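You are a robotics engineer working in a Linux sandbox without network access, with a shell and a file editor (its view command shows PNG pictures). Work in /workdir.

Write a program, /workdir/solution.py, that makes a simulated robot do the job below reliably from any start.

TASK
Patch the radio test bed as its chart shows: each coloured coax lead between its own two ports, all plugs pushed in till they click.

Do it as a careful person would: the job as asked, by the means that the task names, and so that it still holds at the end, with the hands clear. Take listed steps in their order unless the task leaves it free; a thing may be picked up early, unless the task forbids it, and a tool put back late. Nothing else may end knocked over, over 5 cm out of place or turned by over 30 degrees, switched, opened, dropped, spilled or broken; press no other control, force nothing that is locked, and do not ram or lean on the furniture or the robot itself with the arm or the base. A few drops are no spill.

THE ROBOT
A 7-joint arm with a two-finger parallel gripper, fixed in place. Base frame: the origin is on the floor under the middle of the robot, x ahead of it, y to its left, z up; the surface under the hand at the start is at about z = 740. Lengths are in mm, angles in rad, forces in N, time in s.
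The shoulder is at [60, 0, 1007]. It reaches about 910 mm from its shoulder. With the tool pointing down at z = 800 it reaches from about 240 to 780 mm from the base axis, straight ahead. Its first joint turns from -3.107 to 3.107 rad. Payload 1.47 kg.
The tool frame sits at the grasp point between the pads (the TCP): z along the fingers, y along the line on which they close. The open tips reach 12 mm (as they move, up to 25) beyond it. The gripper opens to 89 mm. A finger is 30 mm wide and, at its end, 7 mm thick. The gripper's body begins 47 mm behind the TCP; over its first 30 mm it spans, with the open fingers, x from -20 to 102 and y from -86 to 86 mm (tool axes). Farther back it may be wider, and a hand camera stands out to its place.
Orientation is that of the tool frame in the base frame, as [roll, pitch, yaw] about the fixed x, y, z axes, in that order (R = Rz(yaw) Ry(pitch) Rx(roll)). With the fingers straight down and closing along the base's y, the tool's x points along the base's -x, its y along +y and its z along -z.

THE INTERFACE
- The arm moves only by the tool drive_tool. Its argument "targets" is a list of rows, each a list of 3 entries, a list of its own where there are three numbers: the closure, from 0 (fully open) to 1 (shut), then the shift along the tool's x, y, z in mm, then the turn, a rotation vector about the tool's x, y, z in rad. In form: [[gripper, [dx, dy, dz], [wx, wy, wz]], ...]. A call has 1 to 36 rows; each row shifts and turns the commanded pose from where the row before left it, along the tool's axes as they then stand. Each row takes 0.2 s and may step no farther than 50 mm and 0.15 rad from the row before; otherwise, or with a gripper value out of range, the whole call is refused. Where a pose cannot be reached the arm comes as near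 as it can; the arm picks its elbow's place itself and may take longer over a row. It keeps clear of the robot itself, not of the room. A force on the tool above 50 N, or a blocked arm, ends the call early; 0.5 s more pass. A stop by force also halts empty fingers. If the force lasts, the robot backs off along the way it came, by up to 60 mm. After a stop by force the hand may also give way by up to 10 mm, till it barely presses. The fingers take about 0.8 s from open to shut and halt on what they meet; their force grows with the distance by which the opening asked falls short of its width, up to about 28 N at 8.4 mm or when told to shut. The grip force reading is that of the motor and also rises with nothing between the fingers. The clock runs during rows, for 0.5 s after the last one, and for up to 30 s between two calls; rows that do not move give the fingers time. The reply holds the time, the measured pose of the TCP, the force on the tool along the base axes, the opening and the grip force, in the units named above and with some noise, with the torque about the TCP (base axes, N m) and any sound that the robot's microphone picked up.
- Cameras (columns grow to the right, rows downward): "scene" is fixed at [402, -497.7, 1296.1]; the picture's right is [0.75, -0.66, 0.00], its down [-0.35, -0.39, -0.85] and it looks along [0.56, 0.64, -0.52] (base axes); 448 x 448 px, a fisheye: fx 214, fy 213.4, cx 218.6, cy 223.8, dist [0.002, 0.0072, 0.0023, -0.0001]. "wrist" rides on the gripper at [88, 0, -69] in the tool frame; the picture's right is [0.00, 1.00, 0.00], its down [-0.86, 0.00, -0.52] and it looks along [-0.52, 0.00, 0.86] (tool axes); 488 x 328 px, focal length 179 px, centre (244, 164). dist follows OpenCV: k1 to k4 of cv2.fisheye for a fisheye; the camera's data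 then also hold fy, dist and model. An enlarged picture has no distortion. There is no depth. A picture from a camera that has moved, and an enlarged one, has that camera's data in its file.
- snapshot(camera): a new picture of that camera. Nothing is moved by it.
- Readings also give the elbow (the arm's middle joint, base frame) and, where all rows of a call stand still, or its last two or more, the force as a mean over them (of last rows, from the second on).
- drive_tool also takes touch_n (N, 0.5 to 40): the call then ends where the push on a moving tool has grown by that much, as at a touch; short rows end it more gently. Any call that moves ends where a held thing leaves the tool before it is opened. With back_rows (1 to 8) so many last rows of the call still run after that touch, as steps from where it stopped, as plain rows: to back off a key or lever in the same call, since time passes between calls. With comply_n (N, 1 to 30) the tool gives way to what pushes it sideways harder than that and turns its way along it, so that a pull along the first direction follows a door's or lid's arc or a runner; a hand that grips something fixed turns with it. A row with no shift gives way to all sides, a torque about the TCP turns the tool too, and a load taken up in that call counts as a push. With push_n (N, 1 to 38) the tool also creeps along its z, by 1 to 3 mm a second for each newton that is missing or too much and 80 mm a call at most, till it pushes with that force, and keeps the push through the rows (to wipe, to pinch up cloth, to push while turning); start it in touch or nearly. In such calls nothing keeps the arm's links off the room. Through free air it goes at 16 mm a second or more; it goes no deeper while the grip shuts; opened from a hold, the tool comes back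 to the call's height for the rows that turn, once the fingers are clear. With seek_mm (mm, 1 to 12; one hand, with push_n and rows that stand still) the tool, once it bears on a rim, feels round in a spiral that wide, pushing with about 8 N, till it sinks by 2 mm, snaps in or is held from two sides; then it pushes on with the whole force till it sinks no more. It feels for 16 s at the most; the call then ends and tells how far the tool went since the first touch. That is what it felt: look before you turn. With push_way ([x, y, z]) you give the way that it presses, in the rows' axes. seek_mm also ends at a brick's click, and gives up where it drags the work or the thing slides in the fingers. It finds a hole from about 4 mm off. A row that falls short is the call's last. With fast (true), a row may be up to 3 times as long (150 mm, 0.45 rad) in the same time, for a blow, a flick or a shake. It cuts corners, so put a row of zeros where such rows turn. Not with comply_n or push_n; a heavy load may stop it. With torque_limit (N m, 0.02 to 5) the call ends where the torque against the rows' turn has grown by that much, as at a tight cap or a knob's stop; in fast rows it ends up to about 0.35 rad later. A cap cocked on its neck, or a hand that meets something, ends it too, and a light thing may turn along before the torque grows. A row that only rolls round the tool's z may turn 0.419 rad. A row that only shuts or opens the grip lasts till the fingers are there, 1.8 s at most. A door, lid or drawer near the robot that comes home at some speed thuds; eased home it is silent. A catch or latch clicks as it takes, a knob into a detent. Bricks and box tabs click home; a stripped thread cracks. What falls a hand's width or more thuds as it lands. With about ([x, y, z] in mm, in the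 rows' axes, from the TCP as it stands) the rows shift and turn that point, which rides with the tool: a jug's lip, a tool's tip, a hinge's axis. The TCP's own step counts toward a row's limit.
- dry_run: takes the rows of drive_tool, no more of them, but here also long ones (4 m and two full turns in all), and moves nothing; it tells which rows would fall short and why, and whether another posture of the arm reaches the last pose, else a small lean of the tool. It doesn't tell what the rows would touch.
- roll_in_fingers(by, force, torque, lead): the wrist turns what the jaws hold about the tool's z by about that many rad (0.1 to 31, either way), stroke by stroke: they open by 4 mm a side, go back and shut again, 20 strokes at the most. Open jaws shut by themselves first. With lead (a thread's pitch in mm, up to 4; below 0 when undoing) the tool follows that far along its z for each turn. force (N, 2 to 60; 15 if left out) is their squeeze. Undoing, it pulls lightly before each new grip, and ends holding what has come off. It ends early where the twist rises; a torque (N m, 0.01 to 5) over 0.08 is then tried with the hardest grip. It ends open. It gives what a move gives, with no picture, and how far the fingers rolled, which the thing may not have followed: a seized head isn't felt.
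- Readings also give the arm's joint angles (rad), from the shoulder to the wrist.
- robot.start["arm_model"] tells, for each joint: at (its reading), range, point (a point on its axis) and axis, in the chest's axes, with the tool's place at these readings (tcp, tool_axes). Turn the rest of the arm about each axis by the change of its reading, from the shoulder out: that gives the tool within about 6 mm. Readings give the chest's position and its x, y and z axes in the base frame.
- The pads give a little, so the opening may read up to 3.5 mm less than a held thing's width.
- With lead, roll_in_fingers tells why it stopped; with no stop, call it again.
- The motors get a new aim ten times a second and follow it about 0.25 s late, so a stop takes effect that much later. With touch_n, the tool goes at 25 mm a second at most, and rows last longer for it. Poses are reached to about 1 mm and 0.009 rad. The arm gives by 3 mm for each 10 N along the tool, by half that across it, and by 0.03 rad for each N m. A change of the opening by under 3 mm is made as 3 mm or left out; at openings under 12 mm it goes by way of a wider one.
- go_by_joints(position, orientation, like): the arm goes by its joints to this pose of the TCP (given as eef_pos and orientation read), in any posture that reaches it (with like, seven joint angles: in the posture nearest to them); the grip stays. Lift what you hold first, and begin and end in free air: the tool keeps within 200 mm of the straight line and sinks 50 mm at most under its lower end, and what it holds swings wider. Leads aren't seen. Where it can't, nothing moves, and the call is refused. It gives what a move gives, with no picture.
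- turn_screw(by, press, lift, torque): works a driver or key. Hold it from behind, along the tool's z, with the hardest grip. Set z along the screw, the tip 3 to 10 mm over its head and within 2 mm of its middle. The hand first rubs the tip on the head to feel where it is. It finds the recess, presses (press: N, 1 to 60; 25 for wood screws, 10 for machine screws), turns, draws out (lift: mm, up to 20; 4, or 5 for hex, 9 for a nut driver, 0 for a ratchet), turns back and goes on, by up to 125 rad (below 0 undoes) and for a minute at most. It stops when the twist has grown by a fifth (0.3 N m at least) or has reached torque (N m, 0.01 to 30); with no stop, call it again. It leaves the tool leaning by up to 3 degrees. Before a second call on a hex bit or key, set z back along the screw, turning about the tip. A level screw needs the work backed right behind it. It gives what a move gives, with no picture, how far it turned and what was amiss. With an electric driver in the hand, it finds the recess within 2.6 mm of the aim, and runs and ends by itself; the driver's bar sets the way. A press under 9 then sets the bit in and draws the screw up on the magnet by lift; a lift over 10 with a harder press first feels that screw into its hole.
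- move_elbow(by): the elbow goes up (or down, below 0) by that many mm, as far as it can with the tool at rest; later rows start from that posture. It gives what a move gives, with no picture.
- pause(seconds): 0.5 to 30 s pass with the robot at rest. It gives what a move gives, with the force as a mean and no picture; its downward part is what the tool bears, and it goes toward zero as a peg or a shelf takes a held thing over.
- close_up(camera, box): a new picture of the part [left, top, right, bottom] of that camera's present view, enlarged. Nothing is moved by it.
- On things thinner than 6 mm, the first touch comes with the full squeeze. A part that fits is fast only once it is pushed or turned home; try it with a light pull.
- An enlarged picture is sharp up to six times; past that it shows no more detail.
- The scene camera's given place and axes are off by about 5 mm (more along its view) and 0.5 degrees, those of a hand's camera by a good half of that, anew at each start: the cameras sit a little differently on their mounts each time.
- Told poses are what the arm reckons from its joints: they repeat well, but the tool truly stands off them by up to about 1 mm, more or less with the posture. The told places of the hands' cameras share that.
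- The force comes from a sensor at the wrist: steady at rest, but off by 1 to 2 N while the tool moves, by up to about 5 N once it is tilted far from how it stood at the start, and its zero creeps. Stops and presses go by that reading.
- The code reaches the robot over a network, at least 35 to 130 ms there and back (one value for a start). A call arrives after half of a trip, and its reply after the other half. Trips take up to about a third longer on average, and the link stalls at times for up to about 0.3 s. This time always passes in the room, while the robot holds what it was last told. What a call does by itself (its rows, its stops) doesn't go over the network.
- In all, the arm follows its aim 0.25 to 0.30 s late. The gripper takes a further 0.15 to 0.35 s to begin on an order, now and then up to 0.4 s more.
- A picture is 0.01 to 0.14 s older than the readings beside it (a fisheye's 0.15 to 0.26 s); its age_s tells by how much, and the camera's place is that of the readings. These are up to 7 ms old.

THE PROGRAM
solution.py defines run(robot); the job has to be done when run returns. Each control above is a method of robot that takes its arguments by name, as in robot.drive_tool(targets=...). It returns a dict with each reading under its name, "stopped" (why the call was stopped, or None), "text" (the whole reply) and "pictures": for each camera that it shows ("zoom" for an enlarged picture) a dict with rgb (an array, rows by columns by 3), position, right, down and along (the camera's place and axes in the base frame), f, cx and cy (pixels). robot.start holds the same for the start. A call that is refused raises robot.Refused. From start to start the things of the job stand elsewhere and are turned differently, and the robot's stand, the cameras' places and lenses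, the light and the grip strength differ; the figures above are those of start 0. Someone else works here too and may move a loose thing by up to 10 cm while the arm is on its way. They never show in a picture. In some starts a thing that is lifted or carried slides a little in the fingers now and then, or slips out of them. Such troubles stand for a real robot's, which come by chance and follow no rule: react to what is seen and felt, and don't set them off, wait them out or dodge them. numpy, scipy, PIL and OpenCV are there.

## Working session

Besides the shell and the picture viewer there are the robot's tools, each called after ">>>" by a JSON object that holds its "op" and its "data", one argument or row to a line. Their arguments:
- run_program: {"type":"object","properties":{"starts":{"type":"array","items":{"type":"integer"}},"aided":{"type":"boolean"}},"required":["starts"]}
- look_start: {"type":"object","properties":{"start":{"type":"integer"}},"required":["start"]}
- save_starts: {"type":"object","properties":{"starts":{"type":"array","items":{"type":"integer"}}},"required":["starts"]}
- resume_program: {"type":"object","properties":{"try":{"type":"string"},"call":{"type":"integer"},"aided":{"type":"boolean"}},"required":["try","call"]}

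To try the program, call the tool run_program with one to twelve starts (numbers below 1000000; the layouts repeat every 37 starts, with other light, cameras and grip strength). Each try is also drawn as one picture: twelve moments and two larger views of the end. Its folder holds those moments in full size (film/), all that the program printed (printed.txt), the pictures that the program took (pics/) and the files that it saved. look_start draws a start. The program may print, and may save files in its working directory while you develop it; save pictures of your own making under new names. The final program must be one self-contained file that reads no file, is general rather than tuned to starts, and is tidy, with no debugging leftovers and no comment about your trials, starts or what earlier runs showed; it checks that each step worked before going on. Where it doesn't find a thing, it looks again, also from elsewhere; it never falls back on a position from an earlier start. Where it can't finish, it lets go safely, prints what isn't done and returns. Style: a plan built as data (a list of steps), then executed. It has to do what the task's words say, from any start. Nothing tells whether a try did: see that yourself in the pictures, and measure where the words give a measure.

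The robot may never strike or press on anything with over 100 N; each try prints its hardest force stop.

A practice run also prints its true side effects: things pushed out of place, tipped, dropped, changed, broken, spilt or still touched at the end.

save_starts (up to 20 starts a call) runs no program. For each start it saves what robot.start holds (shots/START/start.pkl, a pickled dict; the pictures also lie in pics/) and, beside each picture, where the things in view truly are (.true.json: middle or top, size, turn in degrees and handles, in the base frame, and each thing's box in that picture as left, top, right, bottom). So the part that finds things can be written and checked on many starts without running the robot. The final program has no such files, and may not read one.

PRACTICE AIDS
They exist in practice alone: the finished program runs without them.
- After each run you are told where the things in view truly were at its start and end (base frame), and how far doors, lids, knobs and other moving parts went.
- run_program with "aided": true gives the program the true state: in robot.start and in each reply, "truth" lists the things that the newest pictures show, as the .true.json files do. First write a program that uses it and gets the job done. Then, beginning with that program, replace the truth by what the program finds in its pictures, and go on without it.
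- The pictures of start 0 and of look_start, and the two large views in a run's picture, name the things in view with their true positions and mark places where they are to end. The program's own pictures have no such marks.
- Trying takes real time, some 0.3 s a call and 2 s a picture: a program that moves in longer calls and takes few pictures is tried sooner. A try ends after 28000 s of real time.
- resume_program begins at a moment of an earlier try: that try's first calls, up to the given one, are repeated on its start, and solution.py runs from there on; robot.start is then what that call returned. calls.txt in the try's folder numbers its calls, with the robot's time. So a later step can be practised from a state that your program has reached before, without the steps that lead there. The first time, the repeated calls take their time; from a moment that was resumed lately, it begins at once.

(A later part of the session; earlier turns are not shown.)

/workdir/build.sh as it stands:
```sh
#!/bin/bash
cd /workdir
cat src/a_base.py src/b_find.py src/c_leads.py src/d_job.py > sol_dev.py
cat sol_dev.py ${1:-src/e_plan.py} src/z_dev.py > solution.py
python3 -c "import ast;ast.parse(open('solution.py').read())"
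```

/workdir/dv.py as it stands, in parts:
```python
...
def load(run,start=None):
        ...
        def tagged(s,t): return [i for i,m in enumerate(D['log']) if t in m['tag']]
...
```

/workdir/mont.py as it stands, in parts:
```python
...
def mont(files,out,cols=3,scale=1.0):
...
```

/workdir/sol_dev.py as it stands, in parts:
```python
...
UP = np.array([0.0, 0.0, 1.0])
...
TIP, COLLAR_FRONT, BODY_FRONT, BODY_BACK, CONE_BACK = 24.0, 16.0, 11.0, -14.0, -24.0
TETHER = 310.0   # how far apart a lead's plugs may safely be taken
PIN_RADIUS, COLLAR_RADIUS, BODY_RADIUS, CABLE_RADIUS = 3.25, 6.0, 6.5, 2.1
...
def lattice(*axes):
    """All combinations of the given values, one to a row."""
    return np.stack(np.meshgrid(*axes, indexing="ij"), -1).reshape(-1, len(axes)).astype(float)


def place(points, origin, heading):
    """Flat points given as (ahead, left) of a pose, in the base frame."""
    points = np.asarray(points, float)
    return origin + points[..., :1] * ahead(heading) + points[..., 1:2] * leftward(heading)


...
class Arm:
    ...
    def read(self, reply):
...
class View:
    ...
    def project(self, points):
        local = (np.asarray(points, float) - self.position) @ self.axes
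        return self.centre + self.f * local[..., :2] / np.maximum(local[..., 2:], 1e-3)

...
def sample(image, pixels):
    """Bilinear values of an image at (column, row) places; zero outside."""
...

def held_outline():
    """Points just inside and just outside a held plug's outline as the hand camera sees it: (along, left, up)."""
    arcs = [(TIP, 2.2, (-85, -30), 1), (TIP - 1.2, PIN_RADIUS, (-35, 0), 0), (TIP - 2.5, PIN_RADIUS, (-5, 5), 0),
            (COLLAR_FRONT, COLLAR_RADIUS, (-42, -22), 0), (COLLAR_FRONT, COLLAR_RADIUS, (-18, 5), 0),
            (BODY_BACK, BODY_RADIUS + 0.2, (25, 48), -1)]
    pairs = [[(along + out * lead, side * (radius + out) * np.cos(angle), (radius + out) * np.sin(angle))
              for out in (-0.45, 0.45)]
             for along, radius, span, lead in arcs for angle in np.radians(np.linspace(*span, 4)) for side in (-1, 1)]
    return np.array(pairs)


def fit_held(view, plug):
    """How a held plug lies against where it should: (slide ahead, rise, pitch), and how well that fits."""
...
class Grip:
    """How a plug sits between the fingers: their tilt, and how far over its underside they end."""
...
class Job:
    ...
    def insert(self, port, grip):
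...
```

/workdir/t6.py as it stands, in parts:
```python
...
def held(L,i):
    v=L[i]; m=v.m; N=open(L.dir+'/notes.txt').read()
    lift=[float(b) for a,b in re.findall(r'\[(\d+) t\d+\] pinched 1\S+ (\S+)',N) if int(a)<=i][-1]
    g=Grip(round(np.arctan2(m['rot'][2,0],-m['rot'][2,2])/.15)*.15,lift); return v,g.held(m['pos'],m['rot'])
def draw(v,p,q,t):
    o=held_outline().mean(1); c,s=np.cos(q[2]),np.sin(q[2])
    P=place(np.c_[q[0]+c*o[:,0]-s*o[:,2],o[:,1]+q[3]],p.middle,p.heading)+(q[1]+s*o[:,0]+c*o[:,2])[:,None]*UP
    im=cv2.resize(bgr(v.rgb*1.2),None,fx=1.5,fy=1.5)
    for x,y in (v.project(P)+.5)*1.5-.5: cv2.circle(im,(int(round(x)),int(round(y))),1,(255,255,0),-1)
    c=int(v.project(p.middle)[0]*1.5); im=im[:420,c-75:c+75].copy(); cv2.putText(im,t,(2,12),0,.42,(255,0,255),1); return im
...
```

View /workdir/v/b.png

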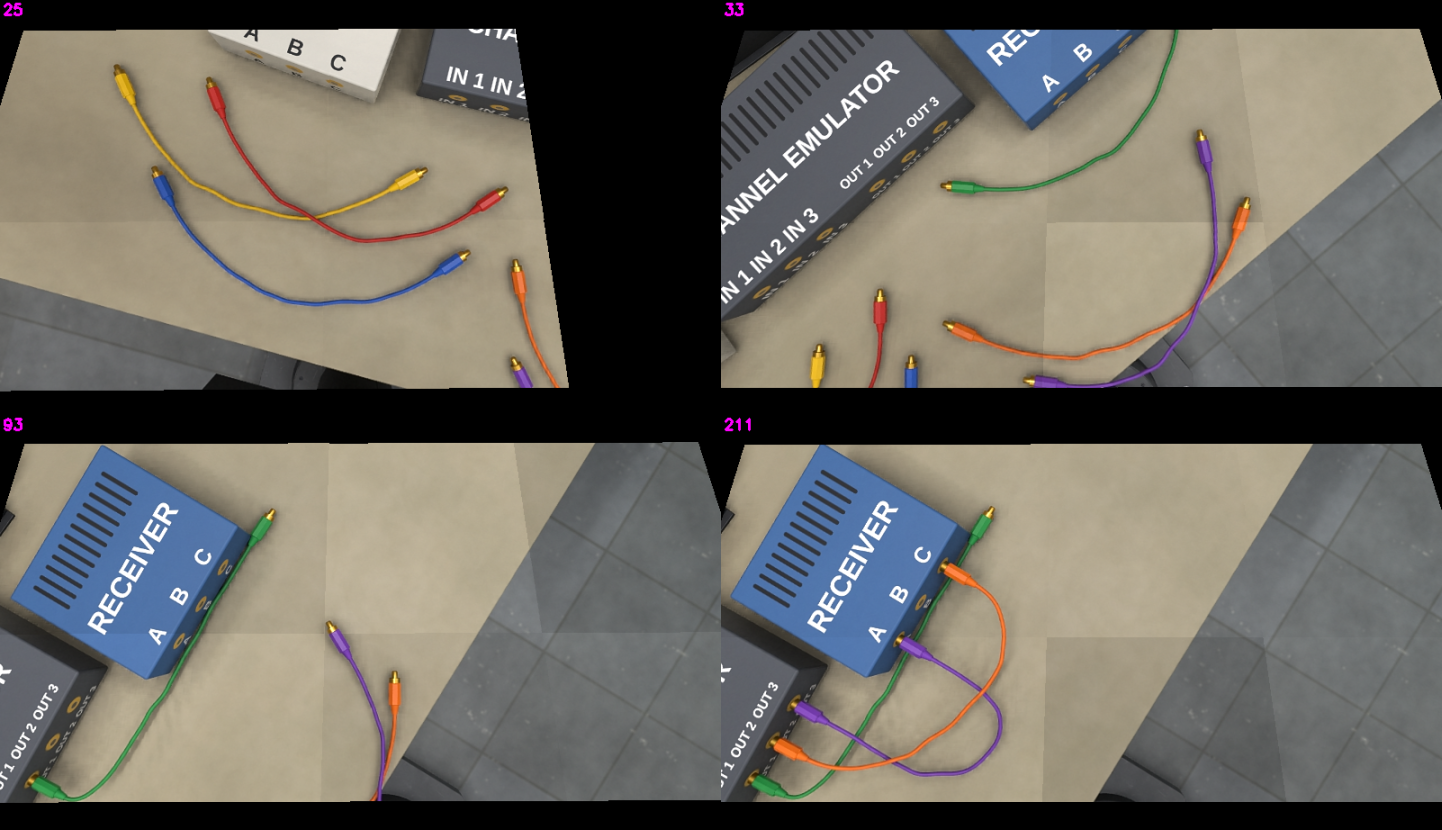

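View /workdir/v/a.png

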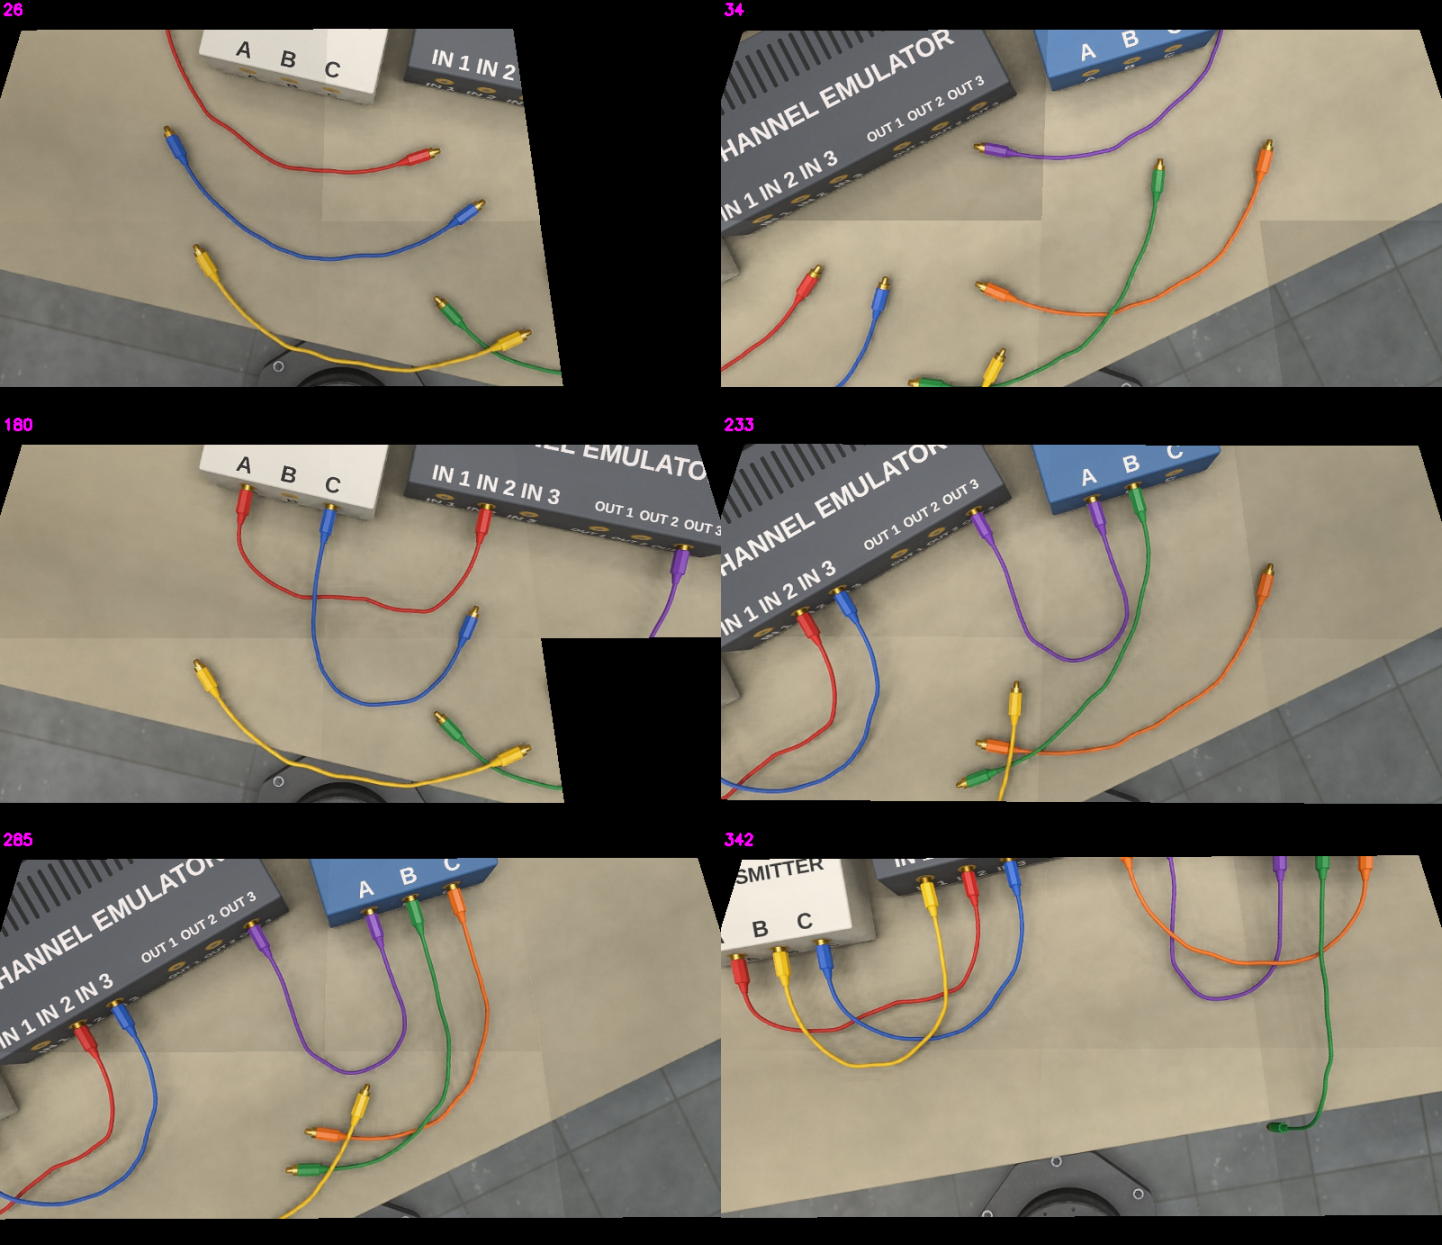

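```bash
cd /workdir && cat > pp.py <<'E'
import sys,glob,re
for d in sorted(glob.glob(f'/workdir/runs/{int(sys.argv[1]):03d}_start{sys.argv[2]}')):
    row=[];k=0
    for l in open(d+'/notes.txt'):
        w=l.split('] ',1)[-1].split()
        if w and w[0]=='push': row.append('%.1f/%.0f/%.0f'%(float(w[1]),float(w[2]),float(w[4]))+('*' if len(w)>5 else ''))
        elif row and w and w[0]!='push':
            if len(sys.argv)<4 or k in eval(sys.argv[3]): print(d[-7:],k,' '.join(row))
            row=[];k+=1
E
python3 pp.py 15 3; python3 pp.py 15 5 "[0,1,2,3,4,5,6,7]"; python3 pp.py 15 1 "[0,1,2,3]"; grep -h pinched runs/01[45]*/notes.txt | awk '{print $4, $5}' | awk '$2>2.2 || $2<0.8 || ($1>5 && $1<12) || $1>13.5' | tr '\n' ';'; echo; python3 t6.py "((15,1),(15,3),(15,4),(15,5),(15,8),(15,21))"
```

```text
_start3 0 3.0/0/0 4.9/3/1 6.2/7/2 7.5/10/3 10.5/10/2*
_start3 1 3.4/1/-0 5.2/5/1 5.7/9/1 7.2/15/4 8.1/18/4 11.8/17/3*
_start3 2 3.5/0/1 4.9/3/2 6.0/7/3 7.3/11/4 9.0/14/4 11.6/13/3*
_start3 3 3.1/0/0 5.1/1/-1 6.3/7/-0 8.0/11/2 10.8/12/2*
_start3 4 3.5/1/1 5.0/4/2 6.2/9/4 7.5/12/4 10.2/12/3 11.9/14/3*
_start3 5 3.6/0/0 4.4/5/1 4.5/11/3 4.6/19/7 4.8/26/8 5.0/31/8 8.5/28/4 12.9/24/1 20.3/16/-1 22.4/16/-0 25.6/16/0 28.8/17/1 31.7/17/1 35.2/16/0 37.9/18/1 41.4/17/0
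_start3 6 3.7/-0/-1 5.5/2/-2 7.3/8/1 8.3/10/2 11.2/10/1*
_start3 7 3.4/0/-0 5.4/4/-0 5.8/9/2 6.5/13/3 8.0/19/5 8.9/23/6 12.8/20/3*
_start3 8 3.5/0/-0 5.3/4/2 6.1/9/4 7.4/12/4 8.4/16/4 11.9/14/2*
_start3 9 3.4/1/-1 4.6/5/1 6.1/10/2 7.7/15/4 10.3/13/2*
_start3 10 2.9/-0/-0 5.1/3/1 6.7/8/3 7.9/11/3 10.4/11/2 12.0/17/4*
_start3 11 2.7/0/-1 4.7/3/0 6.3/8/3 7.3/11/3 10.1/12/3 11.7/13/2*
_start3 12 3.5/-0/-0 5.5/2/-2 6.5/7/-0 8.1/12/3 9.0/16/4 12.3/15/2*
_start5 0 2.7/0/-0 5.5/2/1 6.7/6/3 7.5/10/4 8.5/12/3 11.7/13/3*
_start5 1 3.4/0/-0 4.3/4/0 6.4/4/-2 6.8/11/2 8.0/14/2 10.4/17/4 12.2/16/3*
_start5 2 3.0/0/0 4.3/3/1 5.2/8/3 5.9/13/5 6.8/15/5 7.5/19/5 11.5/17/2*
_start5 3 2.8/1/0 4.3/4/2 5.2/9/4 5.7/14/5 6.1/17/6 6.6/23/7 6.8/27/7 8.4/29/6 12.4/25/1 20.8/16/-4 23.8/15/-4 26.5/17/-1 28.9/18/-1 32.9/15/-3 35.5/16/-1 38.2/17/-1
_start5 4 3.1/1/-1 5.0/6/1 6.1/10/4 7.0/13/4 8.6/14/3 11.4/15/2*
_start5 5 2.9/-0/-0 4.9/2/-2 5.8/8/0 7.2/13/2 10.6/13/1*
_start5 6 2.3/-0/0 4.6/2/1 5.4/7/3 6.6/9/4 8.1/13/4 10.7/11/1*
_start5 7 2.4/1/1 4.1/4/1 5.0/9/4 6.7/13/4 8.8/14/3 10.9/15/2*
_start1 0 3.6/0/0 5.4/3/1 6.4/8/4 7.5/11/4 10.3/12/3 12.5/13/3*
_start1 1 2.5/0/0 5.2/2/2 6.7/7/3 7.4/10/3 8.6/14/4 11.2/14/3 12.6/16/3*
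_start1 2 3.3/1/-0 4.6/4/1 5.9/9/3 7.2/13/4 10.1/13/3*
_start1 3 3.4/1/0 4.9/4/2 5.8/7/3 7.7/11/4 10.7/12/4*
12.700 0.600;13.600 0.700;12.700 0.700;3.700 0.700;
1 63:0.2,-0.3,4,z1.4,q0.88  73:0.1,0.0,3,z1.3,q0.90  83:0.5,-0.7,5,z1.2,q0.83  93:0.4,-0.5,3,z0.9,q0.85  103:0.1,-0.5,3,z0.8,q0.90  120:0.9,-1.1,3,z0.0,q0.89  130:0.8,-0.9,3,z0.5,q0.87  140:0.6,-1.2,2,z-0.3,q0.84  150:0.3,-0.7,3,z0.6,q0.89  160:0.2,-0.7,3,z0.6,q0.90  170:0.4,-1.3,2,z-0.5,q0.89  180:0.7,-0.9,3,z0.1,q0.89
3 42:-0.2,1.8,8,z5.1,q0.81  52:-0.1,1.1,3,z2.5,q0.86  62:-0.2,1.0,4,z2.6,q0.90  72:-0.0,0.7,3,z2.1,q0.91  82:-0.1,0.3,5,z2.3,q0.87  92:-0.2,1.9,6,z4.6,q0.91  102:-0.3,1.0,4,z2.8,q0.91  125:-0.2,1.1,4,z2.7,q0.90  135:-0.2,0.6,3,z1.9,q0.90  145:2.8,4.3,7,z7.0,q0.84  155:-0.5,1.3,5,z3.4,q0.90  165:0.2,0.9,4,z2.5,q0.90  175:-0.2,2.0,6,z4.5,q0.91
4 42:-0.0,0.3,3,z1.7,q0.88  52:-0.2,0.7,3,z2.1,q0.90  69:-0.2,1.0,4,z2.7,q0.90  79:0.1,0.3,4,z1.8,q0.89  89:-4.5,-3.1,-1,z-3.6,q0.85  113:-0.4,1.6,3,z2.9,q0.90  123:-0.0,0.7,4,z2.5,q0.89  140:-0.2,0.6,3,z1.8,q0.90  150:-0.1,0.5,3,z1.9,q0.90  160:0.1,0.5,3,z1.8,q0.90  170:0.2,0.5,1,z1.1,q0.87  180:-0.1,0.9,3,z2.2,q0.89
5 43:-1.0,1.1,6,z3.5,q0.87  53:-0.9,-0.4,4,z1.2,q0.82  85:0.1,0.2,5,z2.2,q0.89  114:-0.4,2.7,-7,z-0.1,q0.88  130:-0.1,-0.1,3,z1.1,q0.90  160:-0.1,1.6,5,z3.8,q0.91  170:-0.1,0.7,4,z2.3,q0.90  180:-0.0,0.2,3,z1.5,q0.89  190:0.3,0.5,2,z1.3,q0.88  200:-0.1,0.6,4,z2.3,q0.90  210:0.2,0.2,3,z1.5,q0.90  227:-0.2,0.8,3,z2.2,q0.90  237:-0.0,0.5,3,z1.6,q0.89
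8 42:1.2,1.7,-0,z1.5,q0.84  52:-0.4,1.2,5,z3.4,q0.87  74:0.7,-0.5,3,z0.6,q0.90  103:0.8,-0.7,2,z0.2,q0.89  132:-0.1,0.8,4,z2.5,q0.90  142:-0.0,0.7,2,z1.5,q0.86  171:-0.1,1.6,4,z3.1,q0.90  181:0.4,0.1,5,z2.0,q0.89  191:-0.1,0.6,4,z2.1,q0.91  220:0.4,-0.3,4,z1.4,q0.89  237:-0.0,0.5,4,z2.1,q0.90
21 63:1.6,4.3,11,z9.0,q0.79  92:0.2,0.3,4,z2.1,q0.88  141:3.1,3.9,3,z5.1,q0.82  164:-0.1,0.5,5,z2.7,q0.83  174:0.1,0.4,4,z1.9,q0.88  184:0.1,0.2,4,z2.1,q0.90  194:0.1,-5.5,26,z5.0,q0.61  210:0.2,0.4,3,z1.8,q0.89  257:0.4,0.9,6,z3.3,q0.88  309:0.2,0.1,4,z1.8,q0.88  319:0.2,-0.5,2,z0.4,q0.89  329:-0.2,0.7,3,z2.0,q0.89
```

```bash
cd /workdir && cat > t7.py <<'E'
from t6 import *
for run,s in eval(sys.argv[1]):
    L=load(run,s); A=L.tagged('connect/held_'); out=[]
    for i in L.tagged('insert/held_'):
        j=max(a for a in A if a<i); r=[]
        for k in (j,i):
            v,p=held(L,k); q,c=fit_held(v,p); r.append(q)
        t=round(np.arctan2(v.m['rot'][2,0],-v.m['rot'][2,2])/.15)
        out.append('%d%s:'%(i,'t'*t)+'>'.join('%.1f,%.1f,%.0f'%(q[0],q[1],np.degrees(q[2])) for q in r))
    print(s,'  '.join(out))
E
python3 t7.py "((15,1),(15,3),(15,4),(15,5),(15,21))"
```

```text
1 63t:0.4,0.0,4>0.2,-0.3,4  73:-0.5,-1.1,2>0.1,0.0,3  83t:-0.2,-0.9,3>0.5,-0.7,5  93:-0.6,-1.2,2>0.4,-0.5,3  103:-0.0,-0.6,2>0.1,-0.5,3  120:1.3,-1.1,2>0.9,-1.1,3  130:0.3,-1.6,1>0.8,-0.9,3  140:0.5,-1.2,2>0.6,-1.2,2  150:0.4,-0.4,3>0.3,-0.7,3  160:0.6,-0.4,3>0.2,-0.7,3  170:-0.3,-1.9,1>0.4,-1.3,2  180:0.6,-1.5,1>0.7,-0.9,3
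3 42tt:0.1,2.4,9>-0.2,1.8,8  52:-0.1,0.0,-4>-0.1,1.1,3  62:-0.2,0.1,-0>-0.2,1.0,4  72:-0.3,0.2,2>-0.0,0.7,3  82:-0.7,0.1,3>-0.1,0.3,5  92:0.2,0.7,3>-0.2,1.9,6  102:-0.2,0.5,3>-0.3,1.0,4  125:-0.3,0.1,4>-0.2,1.1,4  135:-0.2,0.6,3>-0.2,0.6,3  145:-0.0,0.7,3>2.8,4.3,7  155t:-0.1,1.3,4>-0.5,1.3,5  165:-0.1,0.6,3>0.2,0.9,4  175:-0.0,1.3,2>-0.2,2.0,6
4 42:-0.6,-0.4,2>-0.0,0.3,3  52:-0.5,0.4,3>-0.2,0.7,3  69:0.2,1.0,2>-0.2,1.0,4  79:0.6,0.1,1>0.1,0.3,4  89:-0.6,0.8,3>-4.5,-3.1,-1  113:-0.2,1.5,3>-0.4,1.6,3  123:-0.3,0.5,3>-0.0,0.7,4  140:-0.4,0.2,2>-0.2,0.6,3  150:0.3,-0.2,-3>-0.1,0.5,3  160:-0.0,0.3,2>0.1,0.5,3  170:-0.0,-0.4,2>0.2,0.5,1  180:-0.0,1.0,2>-0.1,0.9,3
5 43t:-0.4,1.3,6>-1.0,1.1,6  53:0.1,-1.2,-9>-0.9,-0.4,4  85t:0.3,0.2,4>0.1,0.2,5  114:-1.8,1.3,-9>-0.4,2.7,-7  130:0.1,-0.2,2>-0.1,-0.1,3  160:-0.5,-0.3,3>-0.1,1.6,5  170:-0.1,0.2,2>-0.1,0.7,4  180:-0.4,-0.4,3>-0.0,0.2,3  190:0.2,0.0,1>0.3,0.5,2  200:-0.1,0.2,3>-0.1,0.6,4  210:0.1,0.2,2>0.2,0.2,3  227:-0.1,0.0,3>-0.2,0.8,3  237:-0.0,0.7,3>-0.0,0.5,3
21 63tt:1.2,0.6,11>1.6,4.3,11  92t:0.3,0.4,6>0.2,0.3,4  141:0.9,-0.7,3>3.1,3.9,3  164t:0.1,7.4,39>-0.1,0.5,5  174:-0.1,-0.2,3>0.1,0.4,4  184:-0.4,-0.6,2>0.1,0.2,4  194:0.3,-0.7,3>0.1,-5.5,26  210:0.1,-0.2,3>0.2,0.4,3  257t:0.2,1.2,5>0.4,0.9,6  309:0.1,0.5,4>0.2,0.1,4  319:0.3,-0.3,2>0.2,-0.5,2  329:-0.1,0.9,3>-0.2,0.7,3
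```

```bash
cd /workdir && cat > /tmp/a.py <<'E'
import sys; sys.path.insert(0,'/workdir')
from t6 import *
ims=[]
for s,idx in ((3,[135,145,92]),(21,[141,63]),(4,[89,79]),(5,[53,114])):
    L=load(15,s)
    for i in idx:
        m=L.log[i]; print(s,i,np.round(m['rot'].T@(m['position']-m['pos'])-m['seat'],2))
        v,p=held(L,i); q,c=fit_held(v,p); ims.append(draw(v,p,q,'%d %d'%(s,i)))
mont(ims,'v/a.png',9,1)
E
python3 /tmp/a.py
```

```text
3 135 [-0.19  0.31  0.  ]
3 145 [0.16 0.53 0.27]
3 92 [-0.35  0.57 -0.21]
21 141 [0.03 0.61 0.33]
21 63 [-0.04  0.75  0.15]
4 89 [-0.04 -0.75 -0.57]
4 79 [ 0.01 -0.11 -0.47]
5 53 [ 0.02 -0.06  0.07]
5 114 [ 0.39 -0.07 -0.05]
```

View /workdir/v/a.png

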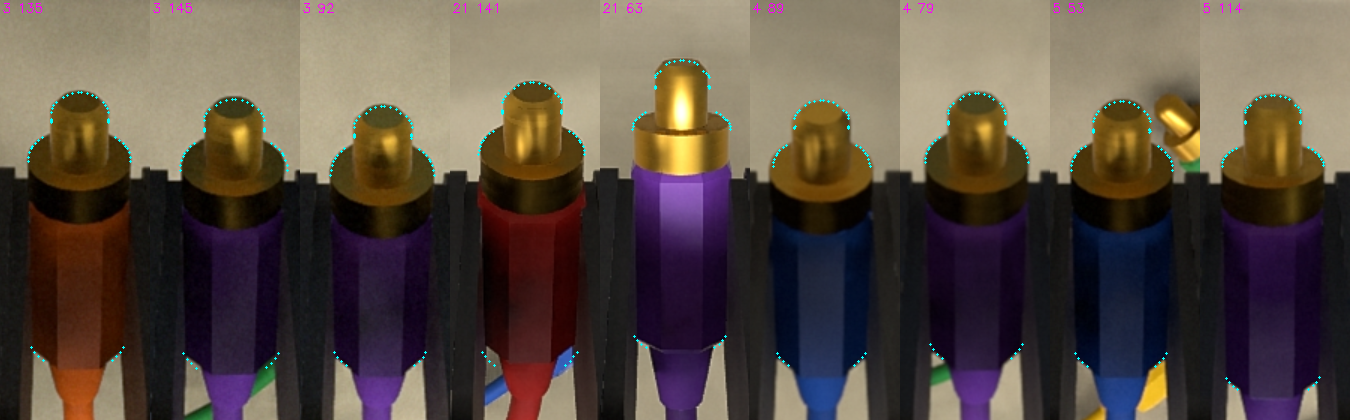

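```bash
cd /workdir && python3 - <<'E'
s=open('src/c_leads.py').read()
i=s.index('def held_outline')
s=s[:i]+'''def held_outline(rear=-12.8):
    """Points just inside and just outside a held plug's outline as the hand camera sees it: (along, left, up)."""
    arcs = [(TIP, 2.2, (-85, -30), 1), (TIP - 1.2, PIN_RADIUS, (-35, 0), 0), (TIP - 2.5, PIN_RADIUS, (-5, 5), 0),
            (COLLAR_FRONT, COLLAR_RADIUS, (-42, -22), 0), (COLLAR_FRONT, COLLAR_RADIUS, (-18, 5), 0),
            (rear, BODY_RADIUS + 0.2, (25, 36), -1), (rear, BODY_RADIUS + 0.2, (38, 50), -1)]
    pairs = [[(along + out * lead, side * (radius + out) * np.cos(angle), (radius + out) * np.sin(angle))
              for out in (-0.45, 0.45)]
             for along, radius, span, lead in arcs for angle in np.radians(np.linspace(*span, 4)) for side in (-1, 1)]
    return np.array(pairs)


def fit_held(view, plug, **kw):
    """How far a held plug has slid ahead and pitched up from where it should be, and how well that fits."""
    outline = held_outline(**kw)
    chroma = view.rgb / (view.rgb.sum(2, keepdims=True) + 12)
    body = sample(chroma, view.project(place(lattice(np.arange(-8, 3), [-3, 0, 3]), plug.middle + 6 * UP, plug.heading)))
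    ground = sample(view.rgb.min(2), view.project(place(lattice(np.arange(20, 30), [-9, -7, 7, 9]), plug.middle, plug.heading)))
    not_gold = np.clip(view.rgb.min(2) / (np.median(ground) + 1), 0.3, 0.9) / 0.6
    not_body = np.clip(np.linalg.norm(chroma - np.median(body, axis=0), axis=2), 0.08, 0.22) / 0.14
    outside = np.maximum(not_body - 0.08 / 0.14, not_gold - 0.5)
    image, rear = np.dstack([not_gold, outside]), (outline[:, 0, 0] < 0).astype(int)

    def contrast(poses, blur):
        slide, pitch, side = poses.T[:, :, None, None]
        along, up = outline[..., 0] - PIVOT, outline[..., 2]
        along, up = PIVOT + slide + np.cos(pitch) * along - np.sin(pitch) * up, np.sin(pitch) * along + np.cos(pitch) * up
        points = place(np.stack([along, outline[..., 1] + side], -1), plug.middle, plug.heading) + up[..., None] * UP
        values = sample(cv2.GaussianBlur(image, (0, 0), blur), view.project(points))
        return (values[:, :, 1] - values[:, :, 0])[:, np.arange(len(rear)), rear].mean(1)

    poses = lattice(np.arange(-10, 10.1, 0.4), np.arange(-0.6, 0.61, 0.015), [-0.5, 0, 0.5])
    pose = poses[np.argmax(contrast(poses, 1.5) - 0.1 * np.abs(poses[:, 1]))]
    for step in (0.2, 0.07):
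        poses = pose + lattice(*[np.arange(-4, 5)] * 3) * [step, step / 25, step]
        pose = poses[np.argmax(contrast(poses, 0.7))]
    return pose, float(contrast(pose[None], 0.7)[0])
'''
open('src/c_leads.py','w').write(s)
s=open('src/a_base.py').read()
s=s.replace("TETHER = 310.0","PIVOT = -3.0     # about where a held plug pitches between the fingers\nTETHER = 310.0")
open('src/a_base.py','w').write(s)
E
./build.sh
cat > t7.py <<'E'
from dv import *
from sol_dev import *
import re
def held(L,i):
    v=L[i]; m=v.m; N=open(L.dir+'/notes.txt').read()
    v.position=m['pos']+m['rot']@m['seat']; v.axes=m['rot']@m['eaxes']
    lift=[float(b) for a,b in re.findall(r'\[(\d+) t\d+\] pinched 1\S+ (\S+)',N) if int(a)<=i][-1]
    g=Grip(round(np.arctan2(m['rot'][2,0],-m['rot'][2,2])/.15)*.15,lift); return v,g.held(m['pos'],m['rot'])
if __name__=='__main__':
  for run,s in eval(sys.argv[1]):
    L=load(run,s); A=L.tagged('connect/held_'); out=[]
    for i in L.tagged('insert/held_'):
        j=max(a for a in A if a<i); r=[]
        for k in (j,i):
            v,p=held(L,k); q,c=fit_held(v,p,**eval(sys.argv[2])); r.append('%.1f,%.0f'%(q[0],np.degrees(q[1]))+('(%.2f)'%c if c<.75 else ''))
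        t=round(np.arctan2(v.m['rot'][2,0],-v.m['rot'][2,2])/.15)
        out.append('%d%s:'%(i,'t'*t)+'>'.join(r))
    print(s,' '.join(out))
E
python3 t7.py "((15,1),(15,3),(15,4),(15,5),(15,8),(15,21))" "{}"
```

```text
1 63t:0.1,1(0.64)>0.2,3 73:-0.3,1(0.55)>-0.1,2 83t:-0.1,1(0.60)>0.5,5 93:0.1,1(0.48)>0.2,2 103:-0.1,1(0.59)>0.0,3 120:1.7,1(0.70)>1.7,3 130:1.0,0(0.58)>1.2,2 140:0.7,-1(0.59)>0.8,1 150:-0.1,-0(0.61)>0.1,1 160:0.1,1(0.55)>0.3,1 170:0.7,-0(0.55)>1.1,2 180:1.1,-0(0.61)>1.5,2
3 42tt:-0.9,-1(0.57)>-0.7,2 52:-1.3,1(0.28)>-1.1,1 62:-0.6,-3(0.48)>-0.6,2 72:-0.9,-0(0.55)>-0.7,1 82:-1.3,-0(0.35)>-1.1,0 92:-1.1,-1(0.54)>-1.9,2 102:-1.4,-1(0.47)>-1.0,1 125:-0.8,1(0.52)>-0.7,2 135:-0.9,-1(0.50)>-0.7,1 145:-1.8,-2(0.47)>-1.7,-1 155t:-1.4,0(0.65)>-1.3,2 165:-0.9,-1(0.44)>-0.7,0 175:-2.0,-2(0.48)>-2.3,0
4 42:-0.5,-8(0.27)>0.2,3 52:-1.3,-3(0.35)>-1.2,-1 69:-1.4,-0(0.44)>-1.3,1 79:-0.8,-1(0.47)>-0.3,1 89:-1.7,-0(0.45)>-1.3,2 113:-2.1,-2(0.52)>-1.8,0 123:-1.0,-1(0.41)>-0.5,2 140:-0.8,0(0.52)>-0.5,2 150:-0.7,0(0.46)>-0.4,2 160:-0.1,-0(0.64)>0.0,2 170:0.0,-0(0.48)>0.1,1 180:-0.9,-1(0.56)>-1.1,0
5 43t:-2.3,-0(0.51)>-2.1,2 53:-1.1,-5(0.34)>-1.0,3 85t:-1.1,-2(0.62)>-0.7,3 114:-4.8,-20(0.44)>-4.1,-18 130:-1.1,-3(0.41)>-0.4,2 160:-1.9,-2(0.42)>-2.1,2 170:-1.6,-2(0.42)>-1.3,1 180:-1.1,-1(0.41)>-0.9,0 190:-0.4,-1(0.53)>-0.1,1 200:-2.1,-3(0.39)>-1.3,1 210:-0.9,-1(0.54)>-0.9,1 227:-1.7,-2(0.41)>-1.3,1 237:-1.3,-2(0.57)>-1.1,1
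8 42:0.5,-0(0.59)>0.5,1 52:-1.7,1(0.54)>-1.8,1 74:0.8,1(0.56)>1.1,2 103:0.7,-0(0.60)>0.8,1 132:-1.3,0(0.54)>-1.1,1 142:0.0,1(0.56)>-0.1,2 171:-1.5,-0(0.48)>-1.4,0 181:0.7,-0(0.58)>0.1,3 191:-0.9,0(0.56)>-0.8,2 220:0.0,0(0.50)>0.2,1 237:-1.0,0(0.37)>-0.7,1
21 63tt:-0.2,3(0.54)>0.0,-1 92t:-0.5,-0(0.59)>-0.3,1 141:0.9,1(0.67)>0.5,-0 164t:9.8,-2(0.07)>-0.6,2 174:-0.5,-0(0.57)>-0.5,1 184:-0.8,-0(0.51)>-0.4,1 194:0.5,1(0.65)>6.0,29(0.47) 210:-0.3,1(0.61)>0.1,2 257t:-0.4,1(0.62)>-0.4,2 309:-0.7,-0(0.56)>-0.5,1 319:0.3,-0(0.62)>0.2,1 329:-1.1,-1(0.54)>-0.9,-0
```

```bash
cd /workdir && grep -n "bench\|^\[[0-9]* t[0-9]*\] \(receiver\|emulator\|transmitter\) \[" runs/015_start3/notes.txt; awk '/^\[(8[3-9]|9[0-3]) /' runs/015_start3/notes.txt | cut -c1-130 | head -24; awk '/^\[(9[4-9]|10[0-9]|11[0-9]|12[0-6]) /' runs/015_start3/notes.txt | grep -v push | cut -c1-130; for s in 1 3 4 5 8 21; do echo -n "$s: "; grep -h "bench" runs/015_start$s/notes.txt | awk '{printf "%s | ", $4}'; grep -h "touch" runs/015_start$s/notes.txt | awk '{printf "%.1f ", $4}'; echo; done
```

```text
1:[4 t22] bench 740.500 [3.48, -1.84, -3.5]
2:[7 t30] transmitter [285.35, 634.39, 780.5] 0.769 1.000
3:[11 t38] emulator [455.5, 510.97, 780.5] 0.770 1.000
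4:[14 t41] emulator [570.68, 391.98, 780.5] 0.770 1.000
5:[18 t48] receiver [717.91, 231.82, 780.5] 0.651 1.000
137:[115 t409] receiver [731.72, 257.32, 780.5] 0.490 0.999
[83 t233] held [24.0, 7.0, -21.8]
[83 t237] aim error [-0.41, -0.99, -0.01]
[83 t238] push 3.548 0.536 -0.998 0.520 
[83 t239] push 4.960 3.588 -1.202 1.630 
[83 t240] push 6.237 8.618 -0.616 3.680 
[83 t242] push 7.512 12.128 0.447 4.360 
[83 t243] push 10.197 12.113 -0.529 2.630 
[83 t244] push 11.896 14.405 0.842 2.550 snap
[83 t246] depth 0.201 [0.03, 1.01, -1.86]
[90 t257] receiver A purple [745.03, 68.42, 747.0] -0.363 Grip(tilt=0.0, lift=1.5)  
[90 t264] touch 0.000 [-0.02, -0.65, -1.5]
[90 t267] pinched 12.700 1.400
[91 t267] held [24.4, 18.0, -19.4]
[91 t268] lifted [0.3, 0.4, -0.5]
[91 t271] carried [-0.02, -0.01, -0.53] 12.700
[92 t271] lettering 0.990 [0.0, -0.5]
[93 t271] held [22.4, 6.0, -20.2]
[93 t275] aim error [-0.51, 0.12, -0.1]
[93 t276] push 3.576 0.253 -0.134 0.160 
[93 t278] push 4.375 4.623 0.202 1.400 
[93 t279] push 4.496 11.476 1.121 3.290 
[93 t280] push 4.636 19.474 2.057 6.830 
[93 t281] push 4.777 25.716 2.574 8.020 
[93 t282] push 4.996 31.117 2.778 7.590 
[100 t338] transmitter C blue [116.53, 635.25, 747.0] 1.464 Grip(tilt=0.0, lift=1.5)  
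[100 t346] touch -0.100 [-1.29, 0.81, -1.6]
[100 t349] pinched 12.700 1.400
[101 t349] held [24.2, 6.0, -20.0]
[101 t350] lifted [-0.2, -0.3, -0.5]
[101 t353] carried [-0.02, -0.38, -0.12] 12.700
[102 t353] lettering 0.977 [0.1, 0.7]
[103 t353] held [23.6, 6.0, -20.0]
[103 t357] aim error [-0.51, 0.09, -0.2]
[103 t367] depth -0.552 [-0.87, -1.72, 1.21]
[110 t379] receiver A purple [741.63, 70.38, 747.0] -0.353 Grip(tilt=0.0, lift=1.5)  
[110 t386] touch 0.000 [0.0, 0.34, -1.5]
[110 t390] pinched 12.700 1.000
[111 t390] held [25.2, 18.8, -18.8]
[111 t391] lifted [-0.2, 0.2, -0.8]
[111 t394] carried [-0.06, -0.2, -0.35] 13.100
[112 t394] lettering 0.052 [-8.2, -8.2]
[112 t394] SETBACK the receiver is not where it was measured
[115 t409] receiver [731.72, 257.32, 780.5] 0.490 0.999
[123 t420] IN 3 blue [346.89, 386.38, 747.0] 0.384 Grip(tilt=0.0, lift=1.5)  
[123 t428] touch -0.100 [-0.22, 1.06, -1.6]
[123 t431] pinched 12.700 1.000
[124 t431] held [24.6, 18.2, -19.8]
[124 t432] lifted [0.1, 0.0, -0.6]
[124 t434] carried [0.27, -0.04, -0.24] 12.700
[125 t434] lettering 0.994 [-0.2, 0.2]
[126 t434] held [23.6, 6.2, -20.2]
[126 t438] aim error [-0.48, 0.44, 0.1]
[126 t450] depth 0.676 [-0.29, -0.54, -1.15]
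1: 741.900 | 0.3 0.2 0.5 0.3 0.5 0.0 -0.1 0.1 -0.2 -0.5 -0.2 -0.2 0.1 
3: 740.500 | 0.2 -0.2 -0.1 -0.1 0.0 0.0 -0.1 0.0 -0.1 0.0 -0.1 -0.1 -0.1 -0.1 
4: 740.000 | 0.2 0.0 0.2 0.2 0.1 0.3 0.2 0.0 0.0 0.1 0.2 0.3 0.2 0.3 0.1 0.1 
5: 740.100 | 0.0 0.3 0.2 0.1 0.0 0.2 0.2 0.1 0.2 0.2 0.2 0.2 0.2 -0.1 0.2 0.3 0.2 
8: 739.600 | 0.2 0.2 0.2 0.4 0.1 0.2 0.1 0.2 0.3 0.2 0.2 0.3 
21: 739.800 | 0.3 0.1 -0.1 0.6 0.3 0.5 0.4 0.4 0.3 0.5 0.3 0.5 0.3 0.2 0.2 0.4 0.1 0.4 0.3 14.8 0.3 0.3 0.4 
```

```bash
cd /workdir && cat > t8.py <<'E'
from t7 import *
R=[]
for run,s in eval(sys.argv[1]):
    L=load(run,s); N=open(L.dir+'/notes.txt').read().split('\n')
    for i in L.tagged('insert/held_'):
        ls=[l.split('] ',1)[1].split() for l in N if l.startswith('[%d '%(i+1))]
        P=np.array([[float(x) for x in w[1:5]] for w in ls if w[0]=='push']); D=[float(w[1]) for w in ls if w[0]=='depth']
        if not len(P) or not D: continue
        v,p=held(L,i); q,c=fit_held(v,p)
        k=np.argmax(P[:,1]>5); k0=np.argmax(P[:,1]>1.5)
        vert=(P[k0:k+1,3]-0.33*P[k0:k+1,1]).min()
        R.append((s,i,q[0],np.degrees(q[1]),D[0],vert,P[:,1].max(),np.abs(P[:k+1,2]).max()))
R=np.array(R); np.save('v/R.npy',R)
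ok=np.abs(R[:,4])<4
for s in np.unique(R[:,0]):
    m=ok&(R[:,0]==s); print(int(s),'slide %.1f pitch %.1f depth %.1f vert %.1f'%tuple(R[m][:,2:6].mean(0)))
Z=R[ok].copy()
for s in np.unique(Z[:,0]): m=Z[:,0]==s; Z[m,2:]-=Z[m,2:].mean(0)
for name,col in (('depth',4),('vert',5),('Fmax',6)):
    co,res,_,_=np.linalg.lstsq(Z[:,2:4],Z[:,col],rcond=None); print(name,'~ slide,pitch',co.round(2),'sd',Z[:,col].std().round(2),'->',np.sqrt(res/len(Z)).round(2))
import matplotlib; 
E
sed -i '$d' t8.py; python3 t8.py "((15,1),(15,3),(15,4),(15,5),(15,8),(15,21))"; python3 -c "
import numpy as np; R=np.load('/workdir/v/R.npy'); np.set_printoptions(suppress=True,precision=1,linewidth=150)
print(R[np.argsort(R[:,5])][:14]); print(R[np.argsort(-R[:,6])][:12])"
```

```text
1 slide 0.6 pitch 2.2 depth -0.5 vert 0.4
3 slide -1.0 pitch 0.9 depth -0.0 vert -0.9
4 slide -0.7 pitch 1.3 depth -0.1 vert 0.0
5 slide -1.1 pitch 1.4 depth 0.0 vert -0.5
8 slide -0.3 pitch 1.4 depth -0.6 vert -0.4
21 slide -0.3 pitch 0.8 depth 0.0 vert 0.1
depth ~ slide,pitch [-0.46  0.07] sd 0.65 -> [0.59]
vert ~ slide,pitch [ 0.12 -0.16] sd 0.92 -> [0.91]
Fmax ~ slide,pitch [ 0.23 -0.06] sd 3.17 -> [3.17]
[[ 21.  194.    6.   28.9  20.3  -3.3  33.7   0.3]
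 [  5.   53.   -1.    2.8   0.6  -3.1  16.6   1.5]
 [  5.  160.   -2.1   2.   -0.4  -2.6  13.    0.8]
 [  8.  181.    0.1   3.1  -2.2  -2.5  12.9   0.2]
 [  3.   72.   -0.7   1.3  -0.8  -2.5  11.6   1.9]
 [  3.  175.   -2.3   0.4   0.7  -2.4  16.3   0.9]
 [  3.  102.   -1.    1.4  -0.6  -2.4  10.2   2.1]
 [  3.   52.   -1.1   0.8   0.3  -1.6  18.2   1.2]
 [  4.  170.    0.1   0.9  -0.5  -1.5  10.9   0.6]
 [  3.  125.   -0.7   1.5   0.7  -1.4  23.2   0.8]
 [ 21.   92.   -0.3   1.3  -1.   -1.2  11.6   1.6]
 [  1.  160.    0.3   1.3  -1.1  -1.2  11.    1.8]
 [  8.   74.    1.1   2.3  -0.8  -1.1  11.    0.8]
 [  3.  145.   -1.7  -0.9  -0.8  -1.1  15.1   0.8]]
[[ 21.  194.    6.   28.9  20.3  -3.3  33.7   0.3]
 [  3.   92.   -1.9   2.   29.7  -0.5  31.1   1.1]
 [  5.  114.   -4.1 -18.3 100.    0.6  28.7   1.1]
 [  4.   69.   -1.3   0.9   0.6  -0.6  24.    0.7]
 [  3.  125.   -0.7   1.5   0.7  -1.4  23.2   0.8]
 [  4.  140.   -0.5   2.   -0.    0.8  22.6   0.4]
 [  1.  120.    1.7   3.   -1.1   0.3  20.8   1. ]
 [  8.  237.   -0.7   0.9  -0.1   0.3  20.    1.4]
 [ 21.  141.    0.5  -0.3  -0.3  -0.4  19.9   0.2]
 [  5.  237.   -1.1   1.1   0.5  -0.6  19.8   2.7]
 [  5.   85.   -0.7   2.8  -0.2  -0.3  18.9   0.5]
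 [ 21.  319.    0.2   0.6  -0.4  -0.2  18.3   0.6]]
```

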